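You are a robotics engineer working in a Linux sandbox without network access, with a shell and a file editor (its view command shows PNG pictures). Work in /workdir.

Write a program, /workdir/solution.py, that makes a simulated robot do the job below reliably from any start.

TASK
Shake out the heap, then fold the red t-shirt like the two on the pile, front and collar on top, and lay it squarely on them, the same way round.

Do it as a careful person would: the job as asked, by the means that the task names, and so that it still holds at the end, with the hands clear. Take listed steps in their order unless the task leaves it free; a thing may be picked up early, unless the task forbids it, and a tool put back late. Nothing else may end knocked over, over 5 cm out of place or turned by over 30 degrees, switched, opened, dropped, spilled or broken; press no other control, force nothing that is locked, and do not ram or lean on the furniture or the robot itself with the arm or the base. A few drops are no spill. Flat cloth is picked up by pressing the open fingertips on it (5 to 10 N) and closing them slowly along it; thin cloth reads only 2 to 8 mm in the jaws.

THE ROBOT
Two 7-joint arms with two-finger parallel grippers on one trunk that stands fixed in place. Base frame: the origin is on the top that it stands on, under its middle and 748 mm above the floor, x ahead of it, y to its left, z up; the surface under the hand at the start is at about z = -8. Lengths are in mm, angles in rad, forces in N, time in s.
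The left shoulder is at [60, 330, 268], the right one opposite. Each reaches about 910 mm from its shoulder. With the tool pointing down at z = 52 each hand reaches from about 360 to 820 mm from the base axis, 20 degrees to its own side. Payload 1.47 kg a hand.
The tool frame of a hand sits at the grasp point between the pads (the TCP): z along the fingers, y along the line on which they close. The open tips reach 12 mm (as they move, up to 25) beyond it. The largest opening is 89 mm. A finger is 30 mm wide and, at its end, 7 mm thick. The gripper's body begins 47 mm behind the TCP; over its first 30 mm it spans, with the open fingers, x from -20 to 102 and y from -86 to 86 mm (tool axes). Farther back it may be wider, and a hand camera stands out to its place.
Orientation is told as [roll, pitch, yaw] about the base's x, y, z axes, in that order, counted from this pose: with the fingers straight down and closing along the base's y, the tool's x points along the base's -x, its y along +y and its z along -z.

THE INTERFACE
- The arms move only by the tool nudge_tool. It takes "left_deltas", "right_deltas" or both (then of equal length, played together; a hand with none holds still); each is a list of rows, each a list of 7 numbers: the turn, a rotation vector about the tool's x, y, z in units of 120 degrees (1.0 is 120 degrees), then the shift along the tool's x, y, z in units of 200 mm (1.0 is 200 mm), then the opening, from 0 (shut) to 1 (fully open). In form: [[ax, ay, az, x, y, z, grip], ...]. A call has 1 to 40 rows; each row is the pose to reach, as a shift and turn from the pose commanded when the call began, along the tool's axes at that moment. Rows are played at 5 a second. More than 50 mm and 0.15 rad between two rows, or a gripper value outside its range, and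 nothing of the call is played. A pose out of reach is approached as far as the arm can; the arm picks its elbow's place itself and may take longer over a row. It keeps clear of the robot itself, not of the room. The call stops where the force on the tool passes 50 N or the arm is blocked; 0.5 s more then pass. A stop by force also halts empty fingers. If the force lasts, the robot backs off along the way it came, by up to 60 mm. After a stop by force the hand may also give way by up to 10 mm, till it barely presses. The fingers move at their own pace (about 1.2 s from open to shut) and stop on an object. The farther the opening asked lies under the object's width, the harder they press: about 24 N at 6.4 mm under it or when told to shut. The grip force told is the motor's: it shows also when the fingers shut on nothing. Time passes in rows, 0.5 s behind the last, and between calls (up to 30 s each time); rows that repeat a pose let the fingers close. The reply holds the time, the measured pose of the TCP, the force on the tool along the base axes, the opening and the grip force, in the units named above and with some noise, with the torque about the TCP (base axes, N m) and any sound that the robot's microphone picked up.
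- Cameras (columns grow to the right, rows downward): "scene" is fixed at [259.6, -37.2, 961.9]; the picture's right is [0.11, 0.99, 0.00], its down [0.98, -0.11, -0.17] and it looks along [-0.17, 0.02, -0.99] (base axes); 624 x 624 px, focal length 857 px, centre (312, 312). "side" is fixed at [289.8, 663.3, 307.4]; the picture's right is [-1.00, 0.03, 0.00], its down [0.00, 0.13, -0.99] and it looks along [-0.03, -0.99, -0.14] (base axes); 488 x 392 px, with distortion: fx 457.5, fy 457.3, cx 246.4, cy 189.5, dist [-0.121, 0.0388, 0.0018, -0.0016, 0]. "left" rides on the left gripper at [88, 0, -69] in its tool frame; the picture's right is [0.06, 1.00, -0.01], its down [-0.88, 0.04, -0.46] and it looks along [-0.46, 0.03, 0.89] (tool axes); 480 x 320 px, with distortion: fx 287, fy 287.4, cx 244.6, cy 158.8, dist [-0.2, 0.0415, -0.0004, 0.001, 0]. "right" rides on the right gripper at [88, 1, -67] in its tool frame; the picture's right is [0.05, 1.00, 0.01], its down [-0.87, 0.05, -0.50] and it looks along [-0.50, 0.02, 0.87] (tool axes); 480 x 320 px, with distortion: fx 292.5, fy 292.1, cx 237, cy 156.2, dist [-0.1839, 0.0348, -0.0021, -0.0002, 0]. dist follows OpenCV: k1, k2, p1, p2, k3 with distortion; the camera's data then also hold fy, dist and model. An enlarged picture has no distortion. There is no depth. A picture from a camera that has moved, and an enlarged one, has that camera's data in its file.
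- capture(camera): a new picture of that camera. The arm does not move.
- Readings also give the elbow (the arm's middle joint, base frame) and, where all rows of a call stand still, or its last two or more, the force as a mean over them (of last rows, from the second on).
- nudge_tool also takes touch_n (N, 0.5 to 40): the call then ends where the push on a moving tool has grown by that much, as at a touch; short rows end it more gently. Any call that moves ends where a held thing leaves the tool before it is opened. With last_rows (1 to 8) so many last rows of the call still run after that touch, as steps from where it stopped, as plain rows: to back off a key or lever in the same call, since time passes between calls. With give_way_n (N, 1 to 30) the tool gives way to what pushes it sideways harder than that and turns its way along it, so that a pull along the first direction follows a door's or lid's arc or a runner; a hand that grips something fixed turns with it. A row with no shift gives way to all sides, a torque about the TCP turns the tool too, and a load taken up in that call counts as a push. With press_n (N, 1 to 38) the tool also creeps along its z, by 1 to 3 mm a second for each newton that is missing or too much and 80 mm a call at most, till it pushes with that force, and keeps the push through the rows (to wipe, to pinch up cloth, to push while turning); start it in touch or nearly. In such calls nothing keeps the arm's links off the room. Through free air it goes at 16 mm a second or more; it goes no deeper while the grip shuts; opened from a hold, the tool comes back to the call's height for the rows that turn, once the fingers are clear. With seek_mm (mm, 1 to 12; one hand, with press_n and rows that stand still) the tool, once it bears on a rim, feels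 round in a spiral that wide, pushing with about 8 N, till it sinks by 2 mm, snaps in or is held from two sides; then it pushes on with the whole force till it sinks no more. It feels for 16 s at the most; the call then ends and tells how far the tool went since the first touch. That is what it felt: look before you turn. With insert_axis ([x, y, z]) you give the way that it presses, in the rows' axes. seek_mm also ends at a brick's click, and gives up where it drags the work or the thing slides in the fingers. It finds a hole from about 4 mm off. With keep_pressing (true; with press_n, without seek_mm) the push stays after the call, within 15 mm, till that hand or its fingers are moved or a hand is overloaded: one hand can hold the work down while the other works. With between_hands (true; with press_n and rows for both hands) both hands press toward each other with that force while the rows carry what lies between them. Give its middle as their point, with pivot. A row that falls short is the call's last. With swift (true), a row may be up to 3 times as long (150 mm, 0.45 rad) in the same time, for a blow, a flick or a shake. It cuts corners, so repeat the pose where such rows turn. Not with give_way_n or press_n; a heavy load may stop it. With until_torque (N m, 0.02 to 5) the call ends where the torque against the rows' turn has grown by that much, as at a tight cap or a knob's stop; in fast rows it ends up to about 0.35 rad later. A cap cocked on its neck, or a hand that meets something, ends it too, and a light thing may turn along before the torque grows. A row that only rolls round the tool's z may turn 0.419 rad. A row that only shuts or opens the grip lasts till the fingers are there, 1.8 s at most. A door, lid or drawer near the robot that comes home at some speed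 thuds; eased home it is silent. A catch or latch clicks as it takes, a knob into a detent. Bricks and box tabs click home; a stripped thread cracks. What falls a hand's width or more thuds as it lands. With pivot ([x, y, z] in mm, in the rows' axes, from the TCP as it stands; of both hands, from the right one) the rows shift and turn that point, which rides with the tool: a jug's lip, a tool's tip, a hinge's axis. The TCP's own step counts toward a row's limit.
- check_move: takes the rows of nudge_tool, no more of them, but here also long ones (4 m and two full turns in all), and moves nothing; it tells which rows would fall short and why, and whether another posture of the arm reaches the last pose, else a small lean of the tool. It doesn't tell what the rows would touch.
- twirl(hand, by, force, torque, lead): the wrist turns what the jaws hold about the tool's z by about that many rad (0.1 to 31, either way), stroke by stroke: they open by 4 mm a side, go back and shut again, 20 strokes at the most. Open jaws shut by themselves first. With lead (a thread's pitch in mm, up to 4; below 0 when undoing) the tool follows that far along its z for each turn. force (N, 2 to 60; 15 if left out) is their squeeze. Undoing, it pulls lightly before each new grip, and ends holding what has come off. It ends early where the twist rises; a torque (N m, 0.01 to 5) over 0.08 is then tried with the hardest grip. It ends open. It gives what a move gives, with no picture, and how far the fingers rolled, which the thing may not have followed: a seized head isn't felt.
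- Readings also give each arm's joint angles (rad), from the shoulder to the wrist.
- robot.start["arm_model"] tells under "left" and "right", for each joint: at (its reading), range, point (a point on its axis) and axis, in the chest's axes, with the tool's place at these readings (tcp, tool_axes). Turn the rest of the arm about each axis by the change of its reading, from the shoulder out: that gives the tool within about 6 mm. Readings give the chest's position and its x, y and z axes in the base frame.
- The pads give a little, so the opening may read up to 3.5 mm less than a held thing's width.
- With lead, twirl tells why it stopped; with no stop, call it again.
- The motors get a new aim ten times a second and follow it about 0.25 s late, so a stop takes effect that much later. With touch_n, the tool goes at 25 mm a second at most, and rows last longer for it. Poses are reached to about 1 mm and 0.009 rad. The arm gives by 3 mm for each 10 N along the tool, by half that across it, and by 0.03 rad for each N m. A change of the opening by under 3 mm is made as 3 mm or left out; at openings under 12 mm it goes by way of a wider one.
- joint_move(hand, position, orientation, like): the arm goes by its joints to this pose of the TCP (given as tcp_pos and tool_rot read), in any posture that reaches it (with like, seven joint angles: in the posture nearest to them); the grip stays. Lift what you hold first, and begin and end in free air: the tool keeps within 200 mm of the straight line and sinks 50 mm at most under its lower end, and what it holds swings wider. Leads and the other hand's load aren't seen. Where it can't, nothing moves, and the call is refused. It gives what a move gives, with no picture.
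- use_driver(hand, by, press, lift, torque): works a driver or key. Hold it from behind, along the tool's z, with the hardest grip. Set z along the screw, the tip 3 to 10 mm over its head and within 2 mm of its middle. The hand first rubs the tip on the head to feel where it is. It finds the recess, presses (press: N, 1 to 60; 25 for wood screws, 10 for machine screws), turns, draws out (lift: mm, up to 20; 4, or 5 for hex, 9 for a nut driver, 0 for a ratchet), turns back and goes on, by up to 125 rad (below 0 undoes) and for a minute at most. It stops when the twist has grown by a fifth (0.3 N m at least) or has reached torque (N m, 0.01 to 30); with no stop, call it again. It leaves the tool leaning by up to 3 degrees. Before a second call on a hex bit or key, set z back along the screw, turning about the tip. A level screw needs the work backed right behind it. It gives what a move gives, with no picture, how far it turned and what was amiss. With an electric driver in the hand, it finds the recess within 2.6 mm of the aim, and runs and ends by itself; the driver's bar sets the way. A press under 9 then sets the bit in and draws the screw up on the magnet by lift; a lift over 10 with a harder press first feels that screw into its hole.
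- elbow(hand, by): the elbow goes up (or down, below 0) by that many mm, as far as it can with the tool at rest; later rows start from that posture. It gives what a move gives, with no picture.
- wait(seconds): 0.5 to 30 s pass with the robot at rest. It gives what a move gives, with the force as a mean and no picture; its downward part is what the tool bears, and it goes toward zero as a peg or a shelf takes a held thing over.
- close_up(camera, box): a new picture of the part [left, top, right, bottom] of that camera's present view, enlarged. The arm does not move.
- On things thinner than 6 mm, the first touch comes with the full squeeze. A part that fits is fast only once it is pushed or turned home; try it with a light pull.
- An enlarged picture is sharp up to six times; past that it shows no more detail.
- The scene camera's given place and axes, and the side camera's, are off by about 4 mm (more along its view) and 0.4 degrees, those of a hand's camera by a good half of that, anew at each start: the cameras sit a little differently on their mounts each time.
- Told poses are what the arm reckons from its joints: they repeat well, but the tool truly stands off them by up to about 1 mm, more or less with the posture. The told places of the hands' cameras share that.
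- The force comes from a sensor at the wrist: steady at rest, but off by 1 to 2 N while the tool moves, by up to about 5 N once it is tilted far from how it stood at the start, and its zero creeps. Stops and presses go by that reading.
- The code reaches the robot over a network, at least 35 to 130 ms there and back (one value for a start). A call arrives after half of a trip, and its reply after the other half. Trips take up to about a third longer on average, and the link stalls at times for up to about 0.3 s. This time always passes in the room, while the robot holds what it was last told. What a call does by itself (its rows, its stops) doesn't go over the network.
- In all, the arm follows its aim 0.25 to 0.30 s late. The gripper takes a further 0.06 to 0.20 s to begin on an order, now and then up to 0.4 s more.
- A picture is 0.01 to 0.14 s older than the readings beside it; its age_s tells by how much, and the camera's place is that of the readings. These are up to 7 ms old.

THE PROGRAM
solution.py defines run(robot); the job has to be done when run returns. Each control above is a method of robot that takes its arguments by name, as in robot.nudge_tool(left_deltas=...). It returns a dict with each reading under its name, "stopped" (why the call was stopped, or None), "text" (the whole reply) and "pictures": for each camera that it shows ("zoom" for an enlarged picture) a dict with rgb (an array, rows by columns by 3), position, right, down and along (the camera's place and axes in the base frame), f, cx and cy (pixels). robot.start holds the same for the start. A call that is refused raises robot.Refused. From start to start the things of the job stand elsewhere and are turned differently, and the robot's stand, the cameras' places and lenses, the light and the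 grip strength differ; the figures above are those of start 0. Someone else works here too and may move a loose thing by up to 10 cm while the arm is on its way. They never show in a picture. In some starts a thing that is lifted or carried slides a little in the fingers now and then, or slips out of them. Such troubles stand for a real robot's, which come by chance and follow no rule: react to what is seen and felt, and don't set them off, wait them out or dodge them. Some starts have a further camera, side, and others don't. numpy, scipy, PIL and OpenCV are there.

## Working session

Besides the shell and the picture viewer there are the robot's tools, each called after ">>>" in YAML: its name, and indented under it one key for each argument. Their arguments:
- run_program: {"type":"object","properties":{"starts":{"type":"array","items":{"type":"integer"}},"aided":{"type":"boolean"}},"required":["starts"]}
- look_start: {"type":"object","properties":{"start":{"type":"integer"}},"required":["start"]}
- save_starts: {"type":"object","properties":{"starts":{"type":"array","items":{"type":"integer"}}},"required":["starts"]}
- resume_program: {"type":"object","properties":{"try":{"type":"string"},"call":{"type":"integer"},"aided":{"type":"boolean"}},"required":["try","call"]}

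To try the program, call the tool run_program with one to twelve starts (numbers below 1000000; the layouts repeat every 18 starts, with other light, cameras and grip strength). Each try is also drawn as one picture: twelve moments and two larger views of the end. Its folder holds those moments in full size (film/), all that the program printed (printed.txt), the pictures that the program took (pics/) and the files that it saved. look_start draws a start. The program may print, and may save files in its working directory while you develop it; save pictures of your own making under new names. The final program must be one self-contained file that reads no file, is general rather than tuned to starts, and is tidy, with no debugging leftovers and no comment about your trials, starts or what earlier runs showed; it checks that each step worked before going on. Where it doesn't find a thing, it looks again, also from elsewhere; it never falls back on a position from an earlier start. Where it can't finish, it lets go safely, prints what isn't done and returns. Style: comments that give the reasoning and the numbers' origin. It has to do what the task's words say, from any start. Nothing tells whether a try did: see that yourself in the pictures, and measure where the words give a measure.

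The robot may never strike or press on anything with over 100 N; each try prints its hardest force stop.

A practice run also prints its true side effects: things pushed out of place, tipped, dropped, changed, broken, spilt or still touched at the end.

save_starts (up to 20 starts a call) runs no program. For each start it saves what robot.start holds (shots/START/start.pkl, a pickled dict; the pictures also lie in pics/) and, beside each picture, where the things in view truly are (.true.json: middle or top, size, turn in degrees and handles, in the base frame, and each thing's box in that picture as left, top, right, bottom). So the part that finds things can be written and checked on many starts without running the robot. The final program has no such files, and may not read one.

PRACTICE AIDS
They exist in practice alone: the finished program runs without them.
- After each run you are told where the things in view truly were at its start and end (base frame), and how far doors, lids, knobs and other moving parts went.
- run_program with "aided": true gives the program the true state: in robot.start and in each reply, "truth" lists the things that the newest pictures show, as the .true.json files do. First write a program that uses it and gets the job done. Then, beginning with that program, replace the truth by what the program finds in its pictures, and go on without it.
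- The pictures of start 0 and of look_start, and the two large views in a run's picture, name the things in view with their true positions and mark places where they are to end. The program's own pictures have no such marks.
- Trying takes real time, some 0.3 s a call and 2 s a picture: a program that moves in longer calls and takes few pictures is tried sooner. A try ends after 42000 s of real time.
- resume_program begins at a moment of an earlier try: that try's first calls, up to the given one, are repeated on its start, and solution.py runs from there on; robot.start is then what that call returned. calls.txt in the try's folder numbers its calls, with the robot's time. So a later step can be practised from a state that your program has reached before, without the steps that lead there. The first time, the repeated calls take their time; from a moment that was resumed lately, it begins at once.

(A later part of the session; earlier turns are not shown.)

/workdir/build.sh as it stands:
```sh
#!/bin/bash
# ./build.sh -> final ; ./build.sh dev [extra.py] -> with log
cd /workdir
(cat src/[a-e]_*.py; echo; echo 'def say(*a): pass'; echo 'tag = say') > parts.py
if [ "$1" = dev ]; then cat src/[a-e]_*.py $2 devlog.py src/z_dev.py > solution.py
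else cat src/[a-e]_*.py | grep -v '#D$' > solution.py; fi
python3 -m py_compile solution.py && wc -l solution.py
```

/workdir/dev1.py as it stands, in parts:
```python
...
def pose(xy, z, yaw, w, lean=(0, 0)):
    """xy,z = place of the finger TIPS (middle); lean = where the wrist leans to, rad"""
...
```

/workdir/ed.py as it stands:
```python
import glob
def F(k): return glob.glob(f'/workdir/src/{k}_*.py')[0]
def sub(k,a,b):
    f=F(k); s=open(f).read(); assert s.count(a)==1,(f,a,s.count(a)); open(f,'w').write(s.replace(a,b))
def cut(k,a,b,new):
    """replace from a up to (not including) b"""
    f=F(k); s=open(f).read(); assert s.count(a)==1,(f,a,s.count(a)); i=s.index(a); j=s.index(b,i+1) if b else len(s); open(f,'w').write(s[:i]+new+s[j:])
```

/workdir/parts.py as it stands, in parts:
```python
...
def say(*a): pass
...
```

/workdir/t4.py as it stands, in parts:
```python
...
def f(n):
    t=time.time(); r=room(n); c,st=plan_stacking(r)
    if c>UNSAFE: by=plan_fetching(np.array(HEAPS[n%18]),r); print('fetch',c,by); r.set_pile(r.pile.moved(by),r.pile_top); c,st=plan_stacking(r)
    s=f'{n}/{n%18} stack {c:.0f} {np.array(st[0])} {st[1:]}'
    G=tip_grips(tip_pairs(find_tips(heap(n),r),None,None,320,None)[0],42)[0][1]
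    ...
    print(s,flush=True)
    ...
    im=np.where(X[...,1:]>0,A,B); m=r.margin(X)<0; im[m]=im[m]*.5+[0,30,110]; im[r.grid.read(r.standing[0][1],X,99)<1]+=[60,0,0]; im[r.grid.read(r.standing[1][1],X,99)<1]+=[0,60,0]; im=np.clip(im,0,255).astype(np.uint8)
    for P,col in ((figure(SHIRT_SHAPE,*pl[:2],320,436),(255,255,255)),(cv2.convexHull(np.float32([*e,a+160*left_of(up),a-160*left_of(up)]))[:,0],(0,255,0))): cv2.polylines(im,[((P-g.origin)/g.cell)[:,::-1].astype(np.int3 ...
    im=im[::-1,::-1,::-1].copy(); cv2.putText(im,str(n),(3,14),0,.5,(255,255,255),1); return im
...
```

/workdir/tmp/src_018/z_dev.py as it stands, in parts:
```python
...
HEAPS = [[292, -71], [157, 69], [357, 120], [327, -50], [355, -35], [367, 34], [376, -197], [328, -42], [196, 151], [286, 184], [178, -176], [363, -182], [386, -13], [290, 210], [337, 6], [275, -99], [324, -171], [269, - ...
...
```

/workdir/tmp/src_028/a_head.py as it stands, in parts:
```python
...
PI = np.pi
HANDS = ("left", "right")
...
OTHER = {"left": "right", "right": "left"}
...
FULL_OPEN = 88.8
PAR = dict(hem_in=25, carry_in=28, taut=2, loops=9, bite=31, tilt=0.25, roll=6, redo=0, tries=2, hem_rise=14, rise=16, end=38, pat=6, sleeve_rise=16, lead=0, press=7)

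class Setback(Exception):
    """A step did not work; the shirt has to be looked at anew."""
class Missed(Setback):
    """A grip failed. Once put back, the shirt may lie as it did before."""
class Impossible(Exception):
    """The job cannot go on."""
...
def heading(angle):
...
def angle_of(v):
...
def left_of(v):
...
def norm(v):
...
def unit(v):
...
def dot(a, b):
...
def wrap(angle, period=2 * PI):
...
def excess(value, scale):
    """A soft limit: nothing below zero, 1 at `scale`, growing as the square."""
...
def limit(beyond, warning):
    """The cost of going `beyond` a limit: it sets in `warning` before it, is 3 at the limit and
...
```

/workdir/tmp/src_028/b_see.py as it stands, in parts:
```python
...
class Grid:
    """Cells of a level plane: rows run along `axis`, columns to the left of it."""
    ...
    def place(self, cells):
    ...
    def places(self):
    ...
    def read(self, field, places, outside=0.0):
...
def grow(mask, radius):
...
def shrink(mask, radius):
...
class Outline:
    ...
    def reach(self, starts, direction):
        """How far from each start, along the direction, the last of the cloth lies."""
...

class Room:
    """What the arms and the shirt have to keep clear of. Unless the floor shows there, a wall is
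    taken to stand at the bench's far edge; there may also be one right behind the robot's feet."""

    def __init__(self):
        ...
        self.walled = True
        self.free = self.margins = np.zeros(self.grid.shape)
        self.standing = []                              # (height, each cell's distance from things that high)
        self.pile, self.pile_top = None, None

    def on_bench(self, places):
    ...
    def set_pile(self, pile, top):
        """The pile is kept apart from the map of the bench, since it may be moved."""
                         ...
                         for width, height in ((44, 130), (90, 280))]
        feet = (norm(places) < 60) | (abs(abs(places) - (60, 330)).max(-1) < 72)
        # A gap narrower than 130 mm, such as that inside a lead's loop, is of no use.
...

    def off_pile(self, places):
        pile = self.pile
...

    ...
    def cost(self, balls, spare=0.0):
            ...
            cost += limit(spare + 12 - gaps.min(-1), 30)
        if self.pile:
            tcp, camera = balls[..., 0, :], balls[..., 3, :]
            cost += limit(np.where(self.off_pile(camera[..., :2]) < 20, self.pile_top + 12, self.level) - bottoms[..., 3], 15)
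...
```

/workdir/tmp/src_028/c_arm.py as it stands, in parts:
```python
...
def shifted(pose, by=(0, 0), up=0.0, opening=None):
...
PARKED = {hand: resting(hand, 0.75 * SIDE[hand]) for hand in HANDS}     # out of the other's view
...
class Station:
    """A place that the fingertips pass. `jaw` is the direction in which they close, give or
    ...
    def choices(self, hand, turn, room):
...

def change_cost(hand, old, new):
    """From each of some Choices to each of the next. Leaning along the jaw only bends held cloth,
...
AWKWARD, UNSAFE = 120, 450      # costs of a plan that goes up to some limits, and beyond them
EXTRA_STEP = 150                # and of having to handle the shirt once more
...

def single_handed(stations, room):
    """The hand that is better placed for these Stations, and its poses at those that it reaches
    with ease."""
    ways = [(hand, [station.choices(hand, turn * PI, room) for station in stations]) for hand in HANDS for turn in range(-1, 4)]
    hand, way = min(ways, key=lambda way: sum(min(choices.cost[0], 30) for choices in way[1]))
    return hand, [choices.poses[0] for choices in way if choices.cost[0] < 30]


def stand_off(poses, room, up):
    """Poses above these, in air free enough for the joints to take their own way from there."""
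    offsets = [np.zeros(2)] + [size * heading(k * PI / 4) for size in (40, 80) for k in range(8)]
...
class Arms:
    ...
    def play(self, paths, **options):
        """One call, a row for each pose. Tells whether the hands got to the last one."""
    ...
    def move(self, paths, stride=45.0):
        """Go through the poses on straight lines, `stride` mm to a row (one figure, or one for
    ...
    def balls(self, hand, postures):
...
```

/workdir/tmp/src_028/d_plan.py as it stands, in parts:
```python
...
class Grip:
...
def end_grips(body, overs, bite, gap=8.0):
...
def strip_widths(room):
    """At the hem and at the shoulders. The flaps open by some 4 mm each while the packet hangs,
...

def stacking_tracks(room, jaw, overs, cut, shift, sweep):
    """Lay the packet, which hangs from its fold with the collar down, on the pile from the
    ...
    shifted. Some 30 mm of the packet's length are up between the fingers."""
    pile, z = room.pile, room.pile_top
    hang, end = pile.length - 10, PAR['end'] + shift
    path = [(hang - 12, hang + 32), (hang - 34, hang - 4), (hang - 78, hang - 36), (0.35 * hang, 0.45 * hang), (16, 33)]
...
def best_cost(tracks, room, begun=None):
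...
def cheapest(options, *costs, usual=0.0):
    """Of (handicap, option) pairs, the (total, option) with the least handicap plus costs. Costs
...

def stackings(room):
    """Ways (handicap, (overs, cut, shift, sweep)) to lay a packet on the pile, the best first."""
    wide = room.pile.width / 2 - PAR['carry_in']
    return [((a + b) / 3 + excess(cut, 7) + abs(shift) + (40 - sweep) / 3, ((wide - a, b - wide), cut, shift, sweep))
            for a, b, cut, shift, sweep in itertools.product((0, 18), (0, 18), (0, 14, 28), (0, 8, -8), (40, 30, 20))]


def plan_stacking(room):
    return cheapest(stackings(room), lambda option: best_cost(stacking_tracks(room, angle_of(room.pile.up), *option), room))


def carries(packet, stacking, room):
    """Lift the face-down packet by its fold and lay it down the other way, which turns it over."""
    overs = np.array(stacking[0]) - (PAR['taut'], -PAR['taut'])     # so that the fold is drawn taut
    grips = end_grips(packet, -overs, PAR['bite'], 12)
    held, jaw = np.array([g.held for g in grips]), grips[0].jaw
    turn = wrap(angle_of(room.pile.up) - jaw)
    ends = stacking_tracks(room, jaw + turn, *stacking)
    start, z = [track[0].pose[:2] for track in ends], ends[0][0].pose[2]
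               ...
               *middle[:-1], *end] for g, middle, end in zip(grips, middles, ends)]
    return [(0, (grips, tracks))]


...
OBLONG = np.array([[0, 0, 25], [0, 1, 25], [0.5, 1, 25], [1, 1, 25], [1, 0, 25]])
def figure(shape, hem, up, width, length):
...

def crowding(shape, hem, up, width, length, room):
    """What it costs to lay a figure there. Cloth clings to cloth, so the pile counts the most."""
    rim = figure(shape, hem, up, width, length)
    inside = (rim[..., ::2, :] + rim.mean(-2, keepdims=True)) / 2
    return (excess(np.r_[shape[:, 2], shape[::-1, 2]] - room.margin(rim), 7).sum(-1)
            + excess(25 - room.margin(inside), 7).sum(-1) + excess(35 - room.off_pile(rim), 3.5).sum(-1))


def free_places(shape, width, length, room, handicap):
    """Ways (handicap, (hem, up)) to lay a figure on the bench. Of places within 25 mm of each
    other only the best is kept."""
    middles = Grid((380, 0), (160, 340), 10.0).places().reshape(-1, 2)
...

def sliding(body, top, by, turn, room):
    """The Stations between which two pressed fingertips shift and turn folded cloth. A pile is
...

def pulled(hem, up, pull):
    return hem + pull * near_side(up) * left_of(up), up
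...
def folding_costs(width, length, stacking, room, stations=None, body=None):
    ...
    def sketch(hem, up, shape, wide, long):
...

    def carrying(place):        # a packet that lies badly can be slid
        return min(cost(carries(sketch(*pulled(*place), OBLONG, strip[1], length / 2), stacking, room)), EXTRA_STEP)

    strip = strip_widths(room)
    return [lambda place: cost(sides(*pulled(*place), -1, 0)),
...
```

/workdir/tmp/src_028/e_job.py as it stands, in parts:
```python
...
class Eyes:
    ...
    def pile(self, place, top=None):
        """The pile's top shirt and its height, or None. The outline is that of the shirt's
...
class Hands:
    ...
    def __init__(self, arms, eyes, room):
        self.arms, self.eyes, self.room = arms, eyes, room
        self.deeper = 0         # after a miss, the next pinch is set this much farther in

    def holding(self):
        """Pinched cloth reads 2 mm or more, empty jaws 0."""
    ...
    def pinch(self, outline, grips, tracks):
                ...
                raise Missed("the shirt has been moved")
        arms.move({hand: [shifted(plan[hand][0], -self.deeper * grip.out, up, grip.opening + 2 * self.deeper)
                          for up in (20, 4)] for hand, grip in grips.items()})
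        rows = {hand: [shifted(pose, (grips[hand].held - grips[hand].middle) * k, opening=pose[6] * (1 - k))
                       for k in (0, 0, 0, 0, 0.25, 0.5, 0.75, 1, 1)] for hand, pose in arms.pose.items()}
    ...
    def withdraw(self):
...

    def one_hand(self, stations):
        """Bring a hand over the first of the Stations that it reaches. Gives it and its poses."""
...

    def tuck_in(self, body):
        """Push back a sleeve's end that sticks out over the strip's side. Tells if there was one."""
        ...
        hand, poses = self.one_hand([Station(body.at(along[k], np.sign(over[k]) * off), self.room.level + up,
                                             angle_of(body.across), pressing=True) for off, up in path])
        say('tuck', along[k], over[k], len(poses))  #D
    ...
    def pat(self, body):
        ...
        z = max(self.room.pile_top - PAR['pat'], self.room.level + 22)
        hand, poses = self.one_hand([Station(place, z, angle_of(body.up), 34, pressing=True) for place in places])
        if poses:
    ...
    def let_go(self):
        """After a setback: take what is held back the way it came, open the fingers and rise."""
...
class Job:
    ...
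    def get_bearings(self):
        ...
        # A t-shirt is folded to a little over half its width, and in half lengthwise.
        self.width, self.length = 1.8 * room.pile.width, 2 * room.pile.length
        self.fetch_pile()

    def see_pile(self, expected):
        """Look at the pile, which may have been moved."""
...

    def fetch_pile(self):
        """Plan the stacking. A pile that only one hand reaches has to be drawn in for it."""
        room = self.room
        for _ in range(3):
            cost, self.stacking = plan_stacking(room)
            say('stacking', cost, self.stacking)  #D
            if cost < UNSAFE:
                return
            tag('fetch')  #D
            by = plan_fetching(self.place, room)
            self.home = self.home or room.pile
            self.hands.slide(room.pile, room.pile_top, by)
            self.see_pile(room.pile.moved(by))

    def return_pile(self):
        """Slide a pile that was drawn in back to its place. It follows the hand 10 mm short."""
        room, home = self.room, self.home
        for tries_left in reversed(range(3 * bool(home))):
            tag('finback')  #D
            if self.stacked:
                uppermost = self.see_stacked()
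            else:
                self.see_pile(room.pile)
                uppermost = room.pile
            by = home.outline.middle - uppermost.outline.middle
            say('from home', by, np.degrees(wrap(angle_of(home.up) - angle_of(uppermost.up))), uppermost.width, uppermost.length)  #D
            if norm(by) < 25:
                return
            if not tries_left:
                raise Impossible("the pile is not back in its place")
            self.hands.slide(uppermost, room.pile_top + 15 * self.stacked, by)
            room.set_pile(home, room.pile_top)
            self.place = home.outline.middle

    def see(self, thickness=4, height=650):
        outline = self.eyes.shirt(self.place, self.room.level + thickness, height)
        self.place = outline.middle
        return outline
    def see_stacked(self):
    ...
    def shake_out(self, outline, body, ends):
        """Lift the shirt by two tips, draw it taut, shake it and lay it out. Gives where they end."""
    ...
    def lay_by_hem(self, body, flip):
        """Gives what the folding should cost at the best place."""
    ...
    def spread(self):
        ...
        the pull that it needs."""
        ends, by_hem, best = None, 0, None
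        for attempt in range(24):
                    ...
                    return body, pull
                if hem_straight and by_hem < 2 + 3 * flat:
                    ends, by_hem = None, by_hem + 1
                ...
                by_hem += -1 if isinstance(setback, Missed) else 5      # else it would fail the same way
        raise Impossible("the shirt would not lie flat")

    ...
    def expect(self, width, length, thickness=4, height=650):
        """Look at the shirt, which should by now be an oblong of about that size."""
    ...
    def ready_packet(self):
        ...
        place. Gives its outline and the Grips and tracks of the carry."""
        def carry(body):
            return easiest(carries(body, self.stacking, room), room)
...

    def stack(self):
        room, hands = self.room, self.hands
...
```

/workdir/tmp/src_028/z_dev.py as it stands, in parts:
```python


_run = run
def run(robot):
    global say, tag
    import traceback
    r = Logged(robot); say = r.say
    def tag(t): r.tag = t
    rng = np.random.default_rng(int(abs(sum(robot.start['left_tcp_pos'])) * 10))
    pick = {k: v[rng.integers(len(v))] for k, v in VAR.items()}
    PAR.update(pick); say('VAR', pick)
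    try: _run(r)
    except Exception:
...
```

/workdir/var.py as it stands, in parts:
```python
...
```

```bash
cd /workdir && cat > /tmp/e.py <<'EOF'
from ed import *
# ---- room
sub('b','''        self.free = self.margins = np.zeros(self.grid.shape)
''','''        self.free = self.margins = np.zeros(self.grid.shape)
        self.loose = np.full(self.grid.shape, 99.0)     # each cell's distance from things that lie about
''')
cut('b','''        feet = (norm(places) < 60)''','''    def off_pile''','''        loose = ~self.free & self.on_bench(places + 20 * self.ahead) & (off_feet(places) > 16) & (self.off_pile(places) > 100)
        self.loose = cell * ndimage.distance_transform_edt(~loose)
        # A gap narrower than 130 mm, such as that inside a lead's loop, is of no use.
        free = self.free & grow(shrink(self.free, 65 / cell), 85 / cell) & (off_feet(places) > 0) & self.on_bench(places)
        margins = cell * (ndimage.distance_transform_edt(free) - ndimage.distance_transform_edt(~free))
        self.margins = np.minimum(margins, self.standing[0][1] - 45)      # a hand is wider than its tips

    def with_pile(self, pile):
        room = copy.copy(self)
        room.pile = pile
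        return room

    def off_things(self, places):
        return self.grid.read(self.loose, places, 99)

''')
sub('b','''class Room:
''','''def off_feet(places):
    """The distance from the mast's round foot and the arms' square base plates."""
    return np.minimum(norm(places) - 60, abs(abs(places) - (60, 330)).max(-1) - 72)


class Room:
''')
cut('b','''        if self.pile:
            tcp, camera''',None,'''        # Fingers that work on the bench should not land on a thing, nor catch the pile's edge.
        tcp, camera = balls[..., 0, :], balls[..., 3, :]
        low = tcp[..., 2] < self.level + 38
        cost += low * np.minimum(excess(36 - self.off_things(tcp[..., :2]), 1.5), 150)
        if self.pile:
            cost += limit(np.where(self.off_pile(camera[..., :2]) < 20, self.pile_top + 12, self.level) - bottoms[..., 3], 15)
            cost += low * limit(15 - self.off_pile(tcp[..., :2]), 20)
        return cost


''')
# ---- stations
cut('c','def single_handed','def stand_off','''def single_handed(stations, room):
    """The cost of these Stations to the hand that is better placed for them, that hand, and its
    poses at those that it reaches with ease."""
    ways = [(hand, [station.choices(hand, turn * PI, room) for station in stations]) for hand in HANDS for turn in range(-1, 4)]
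    hand, way = min(ways, key=lambda way: sum(min(choices.cost[0], 100) for choices in way[1]))
    easy = [choices for choices in way if choices.cost[0] < 50]
    return sum(choices.cost[0] for choices in easy) + UNSAFE * (len(way) - len(easy)), hand, [choices.poses[0] for choices in easy]


''')
sub('c','''def change_cost''','''class Nudge(Station):
    """Where two fingertips, side by side, bear against an edge that faces `out`. The hand leans
    away from it, so that they get under whatever overhangs."""

    def __init__(self, xy, z, out):
        super().__init__(xy, z, angle_of(left_of(out)), 56)       # they fit between a collar's peaks
        leans = np.linspace(0.5, -0.1, 5)
        self.leans, self.cost = np.outer(leans, out), excess(0.5 - leans, 0.15)


def change_cost''')
# ---- plans
cut('d','def stacking_tracks','''    pile, z = room.pile, room.pile_top
    hang, end''','''Stacking = collections.namedtuple("Stacking", "room overs cut shift sweep")


def stacking_tracks(stacking, jaw):
    """Lay the packet, which hangs from its fold with the collar down, on the pile from the
    collar's end. Where there is no room for that, the start is cut short or the whole is
    shifted. Some 30 mm of the packet's length are up between the fingers."""
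    room, overs, cut, shift, sweep = stacking
''')
cut('d','def stackings','''    grips = end_grips(packet, -overs''','''def stackings(room):
    """Ways (handicap, Stacking) to lay a packet on the pile, the best first."""
    wide = room.pile.width / 2 - PAR['carry_in']
    return [((a + b) / 3 + excess(cut, 7) + abs(shift) + (40 - sweep) / 3, Stacking(room, (wide - a, b - wide), cut, shift, sweep))
            for a, b, cut, shift, sweep in itertools.product((0, 18), (0, 18), (0, 14, 28), (0, 8, -8), (40, 30, 20))]


def stacking_cost(stacking):
    return best_cost(stacking_tracks(stacking, angle_of(stacking.room.pile.up)), stacking.room)


def carry(packet, stacking):
    """Lift the face-down packet by its fold and lay it down the other way, which turns it over.
    Gives the cost, the Grips and the tracks."""
    room = stacking.room
    overs = np.array(stacking.overs) - (PAR['taut'], -PAR['taut'])     # so that the fold is drawn taut
''')
sub('d','stacking_tracks(room, jaw + turn, *stacking)','stacking_tracks(stacking, jaw + turn)')
sub('d','''    return [(0, (grips, tracks))]
''','''    return best_cost(tracks, room), grips, tracks
''')
cut('d','def crowding','def free_places','''def crowding(shape, hem, up, width, length, room):
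    """What it costs to lay a figure there. Cloth clings to cloth and snags on loose things, so
    these and the pile count the most."""
    rim = figure(shape, hem, up, width, length)
    inside = (rim[..., ::2, :] + rim.mean(-2, keepdims=True)) / 2
    nearest = room.off_things(np.linspace(rim, np.roll(rim, 1, -2), 4, endpoint=False)).min((0, -1))
    return (excess(np.r_[shape[:, 2], shape[::-1, 2]] - room.margin(rim), 7).sum(-1) + excess(25 - nearest, 1.4)
            + excess(25 - room.margin(inside), 7).sum(-1) + excess(35 - room.off_pile(rim), 3.5).sum(-1))


''')
cut('d','def sliding(','def pulled','''def plan_shifting(body, turns, margin, *costs):
    """The cheapest (cost, (by, turn)) of moving folded cloth over the bench, within a `margin`."""
    shifts, options = Grid((0, 0), 300, 20.0).places().reshape(-1, 2), []
    for turn in turns:
        handicaps = norm(shifts) / 3 + 40 * abs(turn)
        for k in (0.25, 0.5, 0.75, 1):
            up = heading(angle_of(body.up) + k * turn)
            rims = figure(OBLONG, body.outline.middle + k * shifts - up * body.length / 2, up, body.width, body.length)
            handicaps = handicaps + excess(20 * k - margin(rims), 4).sum(-1)
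        options += [(cost, (by, turn)) for cost, by in zip(handicaps, shifts) if cost < UNSAFE or not by.any()]
    return cheapest(options, *costs, usual=15)


def sliding(packet, by, turn, room):
    """The Stations on which two pressed fingertips shift and turn the packet, which is some 18 mm
    thick. They bear ahead of its middle, since it is too limp to be pushed."""
    return [Station(packet.outline.middle + k * by + 45 * heading(angle_of(by) + (k - 0.5) * turn), room.level + 28,
                    angle_of(by) + PI / 2 + (k - 0.5) * turn, 85, pressing=True) for k in (0, 0.5, 1)]


def plan_sliding(packet, stacking):
    """The (cost, (by, turn)) that brings the packet to where it can be carried from."""
    room = stacking.room
    return plan_shifting(packet, np.linspace(-1.2, 1.2, 9), room.margin,
                         lambda way: single_handed(sliding(packet, *way, room), room)[0],
                         lambda way: carry(packet.moved(*way), stacking)[0])


def pushing(pile, by, room):
    """The Nudges that push the pile by its lowest shirt, in line with its middle, and back off.
    The other shirts ride on that one."""
    way = unit(by)
    out = min((pile.up, -pile.up, pile.across, -pile.across), key=lambda side: dot(side, way))
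    edge = pile.outline.middle - pile.outline.reach(pile.outline.middle, -way) * way + 2 * out
    return [Nudge(place, room.level + 3, out) for place in (edge + 35 * out, edge, edge + by, edge + by + 30 * out)]


def plan_fetching(room, packet_middle=(-999, 0)):
    """Where the pile has to be for both hands to work on it with ease, which is mostly where it
    lies. Gives the shift to there and the Stacking."""
    def margin(places):         # the packet is under 300 mm across
        return np.minimum(room.grid.read(room.margins, places, -99), norm(places - packet_middle) - 150)

    def push_cost(pile, by):        # pushed aslant, it would turn
        nudges, slant = pushing(pile, by, room), abs(wrap(angle_of(by) - angle_of(pile.up), PI / 2))
        return (single_handed(nudges, room.with_pile(None))[0] + excess(slant - 0.2, 0.03)
                + excess(50 - off_feet(np.array([nudge.pose[:2] for nudge in nudges])).min(), 0.5))

    def moved(by):
        return stackings(room.with_pile(room.pile.moved(by)))

    cost, stacking = cheapest(stackings(room), stacking_cost)
    say('stacking', cost, stacking[1:])  #D
    if cost > AWKWARD / 2:
        # Cramped hands would crease the packet, so their cost counts thrice.
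        least, (by, _) = plan_shifting(room.pile, [0.0], margin, lambda way: push_cost(room.pile, way[0]),
                                       lambda way: 3 * stacking_cost(moved(way[0])[0][1]),
                                       lambda way: push_cost(room.pile.moved(way[0]), -way[0]))
        say('fetching', least, by)  #D
        if least < min(3 * cost, UNSAFE):
            return by, cheapest(moved(by), stacking_cost)[1]
    if cost > UNSAFE:
        raise Impossible("the pile cannot be reached with both hands")
    return np.zeros(2), stacking


''')
cut('d','''    def carrying(place):''','''    strip = strip_widths(room)''','''    def carrying(place):        # a packet that lies badly can be slid, but must leave room for the pile
        packet = sketch(*pulled(*place), OBLONG, strip[1], length / 2)
        return min(carry(packet, stacking)[0], EXTRA_STEP) + excess(30 - stacking.room.off_pile(packet.outline.edge).min(), 3)

''')
# ---- hands
cut('e','''    def one_hand(''','''    def tuck_in''','''    def one_hand(self, stations, room):
        """Bring a hand over the first of the Stations that it reaches. Gives it and its poses."""
        _, hand, poses = single_handed(stations, room)
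        if poses:
            self.arms.reach(stand_off({hand: poses[0], OTHER[hand]: shifted(PARKED[OTHER[hand]], up=-150)}, room, 150))
            self.arms.move({hand: [shifted(poses[0], up=100)]}, 15)
        return hand, poses

    def slide(self, packet, by, turn):
        """Shift and turn the packet under the fingertips. Their pads hold on it, and its layers on
        each other, better than it does on the bench; a harder press would shear the layers."""
        arms, (hand, poses) = self.arms, self.one_hand(sliding(packet, by, turn, self.room), self.room)
        if len(poses) < 3:
            raise Setback("no hand can slide the shirt that way")
        arms.move({hand: poses[:1]})
        arms.play({hand: poses[:1] * 16}, press_n=5)
        path = np.linspace(poses[0], poses[-1], min(int(max(norm(by) / 14, abs(turn) / 0.07)) + 2, 39))
        arms.play({hand: [shifted(pose, up=arms.pose[hand][2] - pose[2]) for pose in (*path, path[-1])]}, press_n=5)
        say('slid', by, turn)  #D
        arms.move({hand: [shifted(arms.pose[hand], up=60)]}, 20)
        self.withdraw()

    def push_pile(self, by):
        room = self.room
        hand, poses = self.one_hand(pushing(room.pile, by, room), room.with_pile(None))
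        if len(poses) < 4:
            raise Setback("no hand can push the pile that way")
        say('push', by, hand, np.array(poses)[:, :6].round(2).tolist())  #D
        self.arms.move({hand: [shifted(poses[0], up=20), *poses, shifted(poses[-1], up=80)]}, [40, 12, 15, 15, 15, 40])
        self.withdraw()

''')
sub('e',"angle_of(body.across), pressing=True) for off, up in path])","angle_of(body.across), pressing=True) for off, up in path], self.room)")
sub('e',"34, pressing=True) for place in places])","34, pressing=True) for place in places], self.room)")
cut('e','''        arms.move({hand: [shifted(plan[hand][0], -self.deeper''','''        rows = {hand: [shifted(pose, (grips[hand].held''','''        down = {hand: shifted(plan[hand][0], -(self.deeper + self.inset) * grip.out, 4, grip.opening + 2 * self.deeper)
                for hand, grip in grips.items()}
        arms.move({hand: [shifted(pose, up=14)] for hand, pose in down.items()})
        if not arms.play({hand: [pose] for hand, pose in down.items()}, touch_n=10) and arms.reading["stopped"]:
            self.inset += 12
            raise Missed("something lies under a finger")
''')
sub('e','''        self.deeper = 0
        return plan''','''        self.deeper = self.inset = 0
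        return plan''')
sub('e','''        self.deeper = 0         # after a miss, the next pinch is set this much farther in
''','''        self.deeper = 0         # after a miss, the next pinch is set this much farther in
        self.inset = 0          # and so is its outer finger, if that landed on something
''')
# ---- job
sub('e','''2 * room.pile.length
        self.fetch_pile()''','''2 * room.pile.length
        self.stacking = plan_fetching(room)[1]''')
cut('e','''    def fetch_pile(self):''','''    def see(self''','''    def fetch_pile(self):
        """Plan the stacking. A pile that the hands cannot both work on is pushed out for it."""
        room = self.room
        self.see_pile(room.pile)
        for _ in range(3):
            by, self.stacking = plan_fetching(room, self.place)
            if not by.any():
                return
            tag('fetch')  #D
            self.home = self.home or room.pile
            self.hands.push_pile(by)
            self.see_pile(room.pile.moved(by))
        raise Impossible("the pile could not be brought within reach")

    def return_pile(self):
        """Push a pile that was fetched back to its place. The red shirt on it shows how far it went."""
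        def uppermost():
            return self.see_stacked().outline.middle

        room = self.room
        for pushes_left in reversed(range(3 * bool(self.home))):
            tag('finback')  #D
            by = self.home.outline.middle - room.pile.outline.middle
            say('from home', by)  #D
            if norm(by) < 25:
                return
            if not pushes_left:
                raise Impossible("the pile is not back in its place")
            before = uppermost() if self.stacked else None
            self.hands.push_pile(by)
            if self.stacked:
                self.place = before + by
                room.set_pile(room.pile.moved(uppermost() - before), room.pile_top)
            else:
                self.see_pile(room.pile.moved(by))

''')
cut('e','''        def carry(body):''','''    def stack(self)''','''        room = self.room
        for slides_left in reversed(range(3)):
            tag('packet')  #D
            packet = self.expect(strip_widths(room)[1], room.pile.length, 12, 500)
            cost, grips, tracks = carry(packet, self.stacking)
            say('carry', cost)  #D
            if cost < EXTRA_STEP or not slides_left:
                break
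            least, (by, turn) = plan_sliding(packet, self.stacking)
            say('packet slide', least, by, turn)  #D
            if least > cost:
                break
            self.hands.slide(packet, by, turn)
            self.place, self.up = self.place + by, heading(angle_of(packet.up) + turn)
        return packet.outline, grips, tracks

''')
sub('e','''        self.see_pile(room.pile)
        self.fetch_pile()
        plan = hands''','''        self.fetch_pile()
        plan = hands''')
sub('e','ends, by_hem, best = None, 0, None','ends, by_hem, patience, best = None, 0, 2, None')
cut('e','''                if hem_straight and by_hem < 2''','''        raise Impossible("the shirt would not lie flat")''','''                if flat and by_hem < 5:
                    patience = 2
                if hem_straight and patience > 0:
                    ends, best = None, self.lay_by_hem(body, face_up)
                    by_hem, patience = by_hem + 1, patience - 1
                else:
                    ends, by_hem, patience = self.shake_out(outline, body, ends), 0, 2
            except Setback as setback:
                print(f"Trying again: {setback}.")
                self.hands.let_go()
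                if not isinstance(setback, Missed):     # the same step would fail the same way
                    by_hem, patience = 5, 0
''')
sub('a',", lead=0, press=7","")
EOF
PYTHONPATH=. python3 /tmp/e.py && ./build.sh dev var.py
python3 - <<'EOF'
s=open('/workdir/t4.py').read()
s=s.replace("c,st=plan_stacking(r)\n    if c>UNSAFE: by=plan_fetching(np.array(HEAPS[n%18]),r); print('fetch',c,by); r.set_pile(r.pile.moved(by),r.pile_top); c,st=plan_stacking(r)\n    s=f'{n}/{n%18} stack {c:.0f} {np.array(st[0])} {st[1:]}'","by,st=plan_fetching(r); c=stacking_cost(st)\n    s=f'{n}/{n%18} by {by} stack {c:.0f} {st[2:]} {time.time()-t:.0f}s'")
s=s.replace("    for P,col in (","    for P,col in ((st.room.pile.outline.edge,(255,0,255)),")
open('/workdir/t4.py','w').write(s)
EOF
OMP_NUM_THREADS=1 timeout 560 python3 t4.py 406 409 388 427
```

```text
2178 solution.py
409/13 by [ 260. -100.] stack 13 (0, 0, 40) 29s | open 28 [409. 148.] 150 57s | spread 171 (lay 15 fold [22. 56. 16. 23.] crowd 0) [578. 160.] 180 pull 0 130s
406/10 by [140.   0.] stack 23 (0, 0, 40) 41s | open 42 [ 463. -180.] 180 56s | spread 431 (lay 26 fold [ 19. 149.  16.  33.] crowd 138) [505. -92.] -170 pull 0 153s
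427/13 by [ 260. -100.] stack 13 (0, 0, 40) 27s | open 27 [472. 122.] 170 53s | spread 147 (lay 15 fold [11. 52. 15. 23.] crowd 0) [575. 208.] -170 pull 0 97s
388/10 by [160.   0.] stack 21 (0, 0, 40) 38s | open 42 [ 443. -190.] 180 54s | spread 515 (lay 20 fold [ 13.  77. 130.  40.] crowd 66) [ 447. -310.] 140 pull 0 248s
```

View /workdir/tmp/a.png

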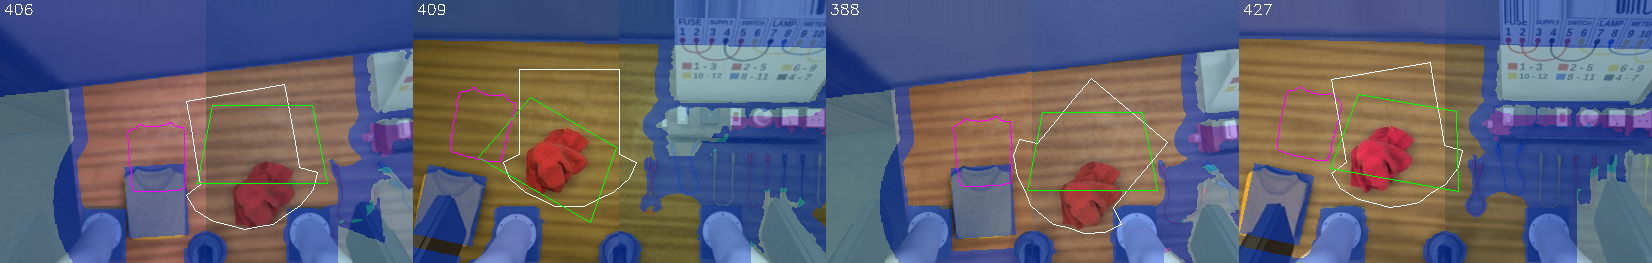

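```bash
cd /workdir; OMP_NUM_THREADS=1 timeout 500 python3 fake2.py 2>&1 | tail -4
```

```text
neckline 0.8948322226957156 -3
edges [-18.  20.  21.  10.] size 200 224 turn -3.0 over 10 rough 7.7 True
The red shirt lies folded on the pile.
104.09209513664246
```

>>> run_program:
  starts: [402,404,405,412,424,425,442,445,460,463,478,481]

```text
start 402: the program ran to its end; ended at 397 s after 184 calls; force stops 0; side effects: none; picture: runs/029_start402/film.png
truly, at the start (base frame, mm): red t-shirt middle [376.0, -197.0, 27.0], its own corners (two of the hem, then the upper outer ends) [[300.0, -175.0, -3.0], [371.0, -192.0, -3.0], [390.0, -307.0, -3.0], [349.0, -107.0, -3.0]], the middle of its top edge [447.0, -247.0, 1.0], 21% lying open; red banana plug middle [383.0, -487.0, 2.0], turned -104.0 degrees; red banana plug middle [397.0, -528.0, 1.0], turned -96.0 degrees; red patch lead middle [293.0, -496.0, -2.0]; blue banana plug middle [274.0, -571.0, 1.0], turned -36.0 degrees; folded yellow t-shirt middle [263.0, 139.0, 26.0]; folded blue t-shirt middle [269.0, 133.0, 6.0]; blue banana plug middle [366.0, -643.0, 2.0], turned -50.0 degrees; blue patch lead middle [253.0, -676.0, -2.0]
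truly, at the end (base frame, mm): red t-shirt middle [264.0, 148.0, 38.0], its own corners (two of the hem, then the upper outer ends) [[303.0, 59.0, 39.0], [224.0, 58.0, 38.0], [221.0, 128.0, 41.0], [315.0, 112.0, 36.0]], the middle of its top edge [252.0, 37.0, 38.0], 25% lying open; folded yellow t-shirt middle [263.0, 141.0, 20.0]; red patch lead middle [293.0, -496.0, -2.0]; folded blue t-shirt middle [269.0, 134.0, 4.0]; blue banana plug middle [274.0, -571.0, 1.0], turned -36.0 degrees; red banana plug middle [383.0, -487.0, 2.0], turned -104.0 degrees; red banana plug middle [397.0, -528.0, 1.0], turned -96.0 degrees; blue patch lead middle [253.0, -676.0, -2.0]; blue banana plug middle [366.0, -643.0, 2.0], turned -50.0 degrees
edges [ 7.  1. -2. -2.] size 166 228 turn 2.0 over 5 rough 7.8 True
The red shirt lies folded on the pile.

start 404: the program ran to its end; ended at 360 s after 168 calls; force stops 0; side effects: none; picture: runs/029_start404/film.png
truly, at the start (base frame, mm): red t-shirt middle [196.0, 151.0, 24.0], its own corners (two of the hem, then the upper outer ends) [[276.0, 144.0, -6.0], [203.0, 146.0, -6.0], [161.0, 256.0, -7.0], [240.0, 67.0, -7.0]], the middle of its top edge [117.0, 185.0, -3.0], 21% lying open; red patch lead middle [235.0, 505.0, -5.0]; red banana plug middle [178.0, 461.0, -2.0], turned 87.0 degrees; folded yellow t-shirt middle [286.0, -214.0, 22.0]; red banana plug middle [115.0, 490.0, -2.0], turned 111.0 degrees; folded blue t-shirt middle [280.0, -219.0, 2.0]
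truly, at the end (base frame, mm): red t-shirt middle [294.0, -218.0, 35.0], its own corners (two of the hem, then the upper outer ends) [[196.0, -249.0, 35.0], [231.0, -175.0, 28.0], [290.0, -184.0, 32.0], [233.0, -220.0, 39.0]], the middle of its top edge [178.0, -198.0, 35.0], 26% lying open; folded yellow t-shirt middle [288.0, -214.0, 16.0]; folded blue t-shirt middle [280.0, -219.0, 0.0]; red patch lead middle [235.0, 505.0, -5.0]; red banana plug middle [178.0, 461.0, -2.0], turned 87.0 degrees; red banana plug middle [115.0, 490.0, -2.0], turned 111.0 degrees
edges [ 8.  1. 10. -4.] size 176 232 turn 4.0 over 7 rough 10.2 True
The red shirt lies folded on the pile.

start 405: the program ran to its end; ended at 345 s after 166 calls; force stops 0; side effects: none; picture: runs/029_start405/film.png
truly, at the start (base frame, mm): red t-shirt middle [286.0, 184.0, 29.0], its own corners (two of the hem, then the upper outer ends) [[365.0, 176.0, -1.0], [292.0, 180.0, -1.0], [253.0, 290.0, -2.0], [328.0, 100.0, -2.0]], the middle of its top edge [207.0, 220.0, 3.0], 21% lying open; red patch lead middle [288.0, 514.0, 0.0]; red banana plug middle [235.0, 588.0, 3.0], turned 56.0 degrees; blue patch lead middle [329.0, 673.0, 0.0]; folded yellow t-shirt middle [177.0, -125.0, 27.0]; blue banana plug middle [247.0, 658.0, 3.0], turned 81.0 degrees; folded blue t-shirt middle [170.0, -120.0, 7.0]; red banana plug middle [167.0, 520.0, 3.0], turned 80.0 degrees; blue banana plug middle [218.0, 677.0, 3.0], turned 94.0 degrees
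truly, at the end (base frame, mm): red t-shirt middle [176.0, -145.0, 42.0], its own corners (two of the hem, then the upper outer ends) [[94.0, -86.0, 34.0], [204.0, -68.0, 38.0], [195.0, -130.0, 31.0], [106.0, -134.0, 45.0]], the middle of its top edge [156.0, -20.0, 40.0], 28% lying open; folded yellow t-shirt middle [178.0, -126.0, 22.0]; red patch lead middle [288.0, 514.0, 0.0]; red banana plug middle [167.0, 520.0, 3.0], turned 80.0 degrees; folded blue t-shirt middle [170.0, -120.0, 6.0]; red banana plug middle [235.0, 588.0, 3.0], turned 56.0 degrees; blue banana plug middle [247.0, 658.0, 3.0], turned 81.0 degrees; blue banana plug middle [218.0, 677.0, 3.0], turned 94.0 degrees; blue patch lead middle [329.0, 673.0, 0.0]
edges [12. 12.  7.  1.] size 179 236 turn 4.0 over 8 rough 9.2 True
The red shirt lies folded on the pile.

start 412: the program ran to its end; ended at 346 s after 168 calls; force stops 0; side effects: none; picture: runs/029_start412/film.png
truly, at the start (base frame, mm): red t-shirt middle [324.0, -171.0, 32.0], its own corners (two of the hem, then the upper outer ends) [[245.0, -174.0, 1.0], [318.0, -167.0, 1.0], [372.0, -271.0, 1.0], [271.0, -93.0, 1.0]], the middle of its top edge [408.0, -195.0, 5.0], 20% lying open; red banana plug middle [366.0, -421.0, 6.0], turned -103.0 degrees; red banana plug middle [326.0, -496.0, 6.0], turned -97.0 degrees; red patch lead middle [251.0, -442.0, 3.0]; folded yellow t-shirt middle [382.0, 202.0, 30.0]; folded blue t-shirt middle [386.0, 210.0, 10.0]; blue patch lead middle [277.0, -577.0, 3.0]; blue banana plug middle [382.0, -620.0, 6.0], turned -131.0 degrees; blue banana plug middle [333.0, -612.0, 6.0], turned -69.0 degrees
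truly, at the end (base frame, mm): red t-shirt middle [368.0, 205.0, 41.0], its own corners (two of the hem, then the upper outer ends) [[451.0, 259.0, 41.0], [467.0, 188.0, 40.0], [424.0, 162.0, 45.0], [385.0, 234.0, 38.0]], the middle of its top edge [473.0, 244.0, 41.0], 25% lying open; folded yellow t-shirt middle [381.0, 203.0, 23.0]; folded blue t-shirt middle [386.0, 210.0, 8.0]; red patch lead middle [251.0, -442.0, 3.0]; red banana plug middle [366.0, -421.0, 6.0], turned -103.0 degrees
truly, parts that move: door bolt slides from 0 (shut) to 40 (open) mm: 0 at the start, 0 to 0 on the way, 0 at the end
edges [-1.  4.  9. -9.] size 174 220 turn 1.0 over 6 rough 7.0 True
The red shirt lies folded on the pile.

start 424: the program ran to its end; ended at 677 s after 226 calls; force stops 0; side effects: none; picture: runs/029_start424/film.png
truly, at the start (base frame, mm): red t-shirt middle [178.0, -176.0, 28.0], its own corners (two of the hem, then the upper outer ends) [[102.0, -198.0, -3.0], [171.0, -174.0, -3.0], [249.0, -261.0, -3.0], [107.0, -113.0, -3.0]], the middle of its top edge [265.0, -179.0, 1.0], 20% lying open; blue banana plug middle [271.0, -560.0, 2.0], turned -40.0 degrees; red banana plug middle [262.0, -413.0, 2.0], turned -72.0 degrees; wiring chart middle [560.0, -751.0, 129.0], turned -83.0 degrees; blue banana plug middle [216.0, -597.0, 2.0], turned -20.0 degrees; red banana plug middle [194.0, -545.0, 2.0], turned -102.0 degrees; folded yellow t-shirt middle [156.0, 158.0, 26.0]; folded blue t-shirt middle [161.0, 165.0, 6.0]; blue patch lead middle [183.0, -646.0, -1.0]; red patch lead middle [140.0, -463.0, -1.0]
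truly, at the end (base frame, mm): red t-shirt middle [281.0, -149.0, 1.0], its own corners (two of the hem, then the upper outer ends) [[475.0, 49.0, 3.0], [526.0, -267.0, -2.0], [219.0, -334.0, -3.0], [150.0, 39.0, -2.0]], the middle of its top edge [104.0, -197.0, -2.0], 90% lying open; red banana plug middle [262.0, -413.0, 2.0], turned -72.0 degrees; folded yellow t-shirt middle [156.0, 158.0, 26.0]; folded blue t-shirt middle [161.0, 165.0, 6.0]; blue banana plug middle [271.0, -560.0, 2.0], turned -40.0 degrees
Trying again: the arms cannot do that where the shirt lies.
The job is not done: the shirt would not lie flat.

start 425: the program ran to its end; ended at 443 s after 193 calls; force stops 0; side effects: none; picture: runs/029_start425/film.png
truly, at the start (base frame, mm): red t-shirt middle [363.0, -182.0, 27.0], its own corners (two of the hem, then the upper outer ends) [[285.0, -192.0, -3.0], [357.0, -179.0, -3.0], [419.0, -278.0, -3.0], [304.0, -109.0, -3.0]], the middle of its top edge [448.0, -200.0, 1.0], 20% lying open; folded yellow t-shirt middle [269.0, 92.0, 25.0]; red banana plug middle [322.0, -450.0, 1.0], turned -88.0 degrees; blue banana plug middle [358.0, -558.0, 1.0], turned -80.0 degrees; red banana plug middle [318.0, -507.0, 1.0], turned -82.0 degrees; folded blue t-shirt middle [275.0, 98.0, 5.0]; blue banana plug middle [340.0, -622.0, 1.0], turned -87.0 degrees; red patch lead middle [222.0, -485.0, -2.0]; blue patch lead middle [251.0, -594.0, -2.0]
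truly, at the end (base frame, mm): red t-shirt middle [250.0, 93.0, 39.0], its own corners (two of the hem, then the upper outer ends) [[337.0, 108.0, 33.0], [320.0, 44.0, 32.0], [283.0, 39.0, 43.0], [305.0, 104.0, 39.0]], the middle of its top edge [361.0, 87.0, 37.0], 24% lying open; folded yellow t-shirt middle [266.0, 93.0, 19.0]
truly, parts that move: door bolt slides from 0 (shut) to 40 (open) mm: 0 at the start, 0 to 0 on the way, 0 at the end
edges [-2. 15. -3. -7.] size 157 222 turn -3.0 over 7 rough 9.9 False
The job is not done: the shirt's collar does not show.

start 442: the program ran to its end; ended at 464 s after 205 calls; force stops 0; side effects: ts pile was pushed out of place; ts pile was pushed out of place; picture: runs/029_start442/film.png
truly, at the start (base frame, mm): red t-shirt middle [178.0, -176.0, 28.0], its own corners (two of the hem, then the upper outer ends) [[102.0, -198.0, -3.0], [171.0, -174.0, -3.0], [249.0, -261.0, -3.0], [107.0, -113.0, -3.0]], the middle of its top edge [265.0, -179.0, 1.0], 20% lying open; red banana plug middle [262.0, -413.0, 2.0], turned -72.0 degrees; blue banana plug middle [271.0, -560.0, 2.0], turned -40.0 degrees; red banana plug middle [194.0, -545.0, 2.0], turned -102.0 degrees; red patch lead middle [140.0, -463.0, -1.0]; blue banana plug middle [216.0, -597.0, 2.0], turned -20.0 degrees; blue patch lead middle [183.0, -646.0, -1.0]; folded yellow t-shirt middle [156.0, 158.0, 26.0]
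truly, at the end (base frame, mm): red t-shirt middle [206.0, -74.0, 10.0], its own corners (two of the hem, then the upper outer ends) [[140.0, 42.0, -2.0], [117.0, 0.0, -3.0], [144.0, -114.0, 9.0], [201.0, -33.0, 10.0]], the middle of its top edge [122.0, -30.0, -2.0], 26% lying open; folded yellow t-shirt middle [343.0, 204.0, 26.0]; folded blue t-shirt middle [347.0, 211.0, 6.0]
Setback: an arm fell short.
The job is not done: the shirt is not on the pile.

start 445: the program ran to its end; ended at 472 s after 201 calls; force stops 0; side effects: none; picture: runs/029_start445/film.png
truly, at the start (base frame, mm): red t-shirt middle [290.0, 210.0, 27.0], its own corners (two of the hem, then the upper outer ends) [[212.0, 197.0, -3.0], [283.0, 213.0, -3.0], [350.0, 118.0, -3.0], [227.0, 280.0, -3.0]], the middle of its top edge [376.0, 197.0, 1.0], 21% lying open; red banana plug middle [280.0, -93.0, 1.0], turned -89.0 degrees; red banana plug middle [269.0, -115.0, 1.0], turned -98.0 degrees; blue banana plug middle [329.0, -169.0, 1.0], turned -75.0 degrees; folded yellow t-shirt middle [148.0, 537.0, 25.0]; folded blue t-shirt middle [155.0, 542.0, 5.0]; red patch lead middle [179.0, -100.0, 0.0]; blue banana plug middle [336.0, -245.0, 1.0], turned -119.0 degrees; blue patch lead middle [239.0, -216.0, -2.0]
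truly, at the end (base frame, mm): red t-shirt middle [143.0, 542.0, 39.0], its own corners (two of the hem, then the upper outer ends) [[239.0, 565.0, 38.0], [226.0, 518.0, 37.0], [150.0, 496.0, 43.0], [151.0, 574.0, 34.0]], the middle of its top edge [249.0, 524.0, 38.0], 25% lying open; folded yellow t-shirt middle [143.0, 541.0, 19.0]; folded blue t-shirt middle [150.0, 546.0, 3.0]
edges [ 8.  0. 11. -5.] size 170 224 turn 6.0 over 6 rough 7.4 True
The red shirt lies folded on the pile.

start 460: the program ran to its end; ended at 452 s after 173 calls; force stops 0; side effects: none; picture: runs/029_start460/film.png
truly, at the start (base frame, mm): red t-shirt middle [178.0, -176.0, 28.0], its own corners (two of the hem, then the upper outer ends) [[102.0, -198.0, -3.0], [171.0, -174.0, -3.0], [248.0, -261.0, -3.0], [107.0, -113.0, -3.0]], the middle of its top edge [265.0, -179.0, 1.0], 20% lying open; blue banana plug middle [271.0, -560.0, 2.0], turned -40.0 degrees; blue banana plug middle [216.0, -597.0, 2.0], turned -20.0 degrees; red banana plug middle [262.0, -413.0, 2.0], turned -72.0 degrees; red banana plug middle [194.0, -545.0, 2.0], turned -102.0 degrees; wiring chart middle [560.0, -751.0, 129.0], turned -83.0 degrees; blue patch lead middle [183.0, -646.0, -1.0]; red patch lead middle [140.0, -463.0, -1.0]; folded yellow t-shirt middle [156.0, 158.0, 26.0]
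truly, at the end (base frame, mm): red t-shirt middle [224.0, -82.0, 11.0], its own corners (two of the hem, then the upper outer ends) [[147.0, -1.0, -2.0], [158.0, -27.0, 5.0], [166.0, -115.0, 16.0], [220.0, -21.0, 5.0]], the middle of its top edge [144.0, -15.0, -1.0], 25% lying open; folded yellow t-shirt middle [156.0, 158.0, 26.0]; folded blue t-shirt middle [161.0, 165.0, 6.0]
Trying again: the arms cannot do that where the shirt lies.
Setback: an arm fell short.
The job is not done: the shirt is not on the pile.

start 463: the program ran to its end; ended at 496 s after 203 calls; force stops 0; side effects: none; picture: runs/029_start463/film.png
truly, at the start (base frame, mm): red t-shirt middle [290.0, 210.0, 27.0], its own corners (two of the hem, then the upper outer ends) [[212.0, 197.0, -3.0], [283.0, 213.0, -3.0], [350.0, 118.0, -3.0], [227.0, 280.0, -3.0]], the middle of its top edge [376.0, 197.0, 1.0], 21% lying open; red banana plug middle [280.0, -93.0, 1.0], turned -89.0 degrees; red banana plug middle [269.0, -115.0, 1.0], turned -98.0 degrees; blue banana plug middle [329.0, -169.0, 1.0], turned -75.0 degrees; red patch lead middle [179.0, -100.0, 0.0]; folded yellow t-shirt middle [148.0, 537.0, 25.0]; folded blue t-shirt middle [155.0, 542.0, 5.0]; blue banana plug middle [336.0, -245.0, 1.0], turned -119.0 degrees; blue patch lead middle [239.0, -216.0, -2.0]
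truly, at the end (base frame, mm): red t-shirt middle [140.0, 532.0, 39.0], its own corners (two of the hem, then the upper outer ends) [[254.0, 574.0, 40.0], [215.0, 485.0, 39.0], [185.0, 492.0, 40.0], [135.0, 548.0, 36.0]], the middle of its top edge [248.0, 526.0, 38.0], 23% lying open; folded yellow t-shirt middle [146.0, 533.0, 20.0]; folded blue t-shirt middle [151.0, 539.0, 3.0]
edges [ 4. -4. -1. -5.] size 167 214 turn 3.0 over 4 rough 5.2 True
The red shirt lies folded on the pile.

start 478: the program ran to its end; ended at 450 s after 170 calls; force stops 0; side effects: none; picture: runs/029_start478/film.png
truly, at the start (base frame, mm): red t-shirt middle [178.0, -176.0, 28.0], its own corners (two of the hem, then the upper outer ends) [[102.0, -198.0, -3.0], [171.0, -174.0, -3.0], [248.0, -261.0, -3.0], [107.0, -113.0, -3.0]], the middle of its top edge [265.0, -179.0, 1.0], 20% lying open; blue banana plug middle [271.0, -560.0, 2.0], turned -40.0 degrees; blue banana plug middle [216.0, -597.0, 2.0], turned -20.0 degrees; wiring chart middle [560.0, -751.0, 129.0], turned -83.0 degrees; red banana plug middle [262.0, -413.0, 2.0], turned -72.0 degrees; red banana plug middle [194.0, -545.0, 2.0], turned -102.0 degrees; blue patch lead middle [183.0, -646.0, -1.0]; folded yellow t-shirt middle [156.0, 158.0, 26.0]; folded blue t-shirt middle [161.0, 165.0, 6.0]; red patch lead middle [140.0, -463.0, -1.0]
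truly, at the end (base frame, mm): red t-shirt middle [202.0, -148.0, 9.0], its own corners (two of the hem, then the upper outer ends) [[97.0, -162.0, 0.0], [97.0, -197.0, -2.0], [195.0, -191.0, 9.0], [202.0, -127.0, 19.0]], the middle of its top edge [106.0, -165.0, -2.0], 25% lying open; folded yellow t-shirt middle [156.0, 158.0, 26.0]; folded blue t-shirt middle [161.0, 165.0, 6.0]
Trying again: the arms cannot do that where the shirt lies.
Setback: an arm fell short.
The job is not done: the shirt is not on the pile.

start 481: the program ran to its end; ended at 716 s after 279 calls; force stops 0; side effects: none; picture: runs/029_start481/film.png
truly, at the start (base frame, mm): red t-shirt middle [290.0, 210.0, 27.0], its own corners (two of the hem, then the upper outer ends) [[212.0, 197.0, -3.0], [283.0, 213.0, -3.0], [350.0, 118.0, -3.0], [226.0, 281.0, -3.0]], the middle of its top edge [376.0, 198.0, 1.0], 21% lying open; folded yellow t-shirt middle [148.0, 537.0, 25.0]; folded blue t-shirt middle [154.0, 542.0, 5.0]; red banana plug middle [280.0, -93.0, 1.0], turned -89.0 degrees; blue banana plug middle [329.0, -169.0, 1.0], turned -75.0 degrees; red banana plug middle [269.0, -115.0, 1.0], turned -98.0 degrees; blue banana plug middle [336.0, -245.0, 1.0], turned -119.0 degrees
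truly, at the end (base frame, mm): red t-shirt middle [150.0, 555.0, 37.0], its own corners (two of the hem, then the upper outer ends) [[234.0, 579.0, 33.0], [215.0, 494.0, 35.0], [162.0, 520.0, 37.0], [199.0, 577.0, 40.0]], the middle of its top edge [249.0, 535.0, 14.0], 26% lying open; folded yellow t-shirt middle [135.0, 548.0, 19.0]; folded blue t-shirt middle [142.0, 552.0, 3.0]
edges [15. -3.  6. -2.] size 177 224 turn 5.0 over 6 rough 6.2 True
The red shirt lies folded on the pile.
```

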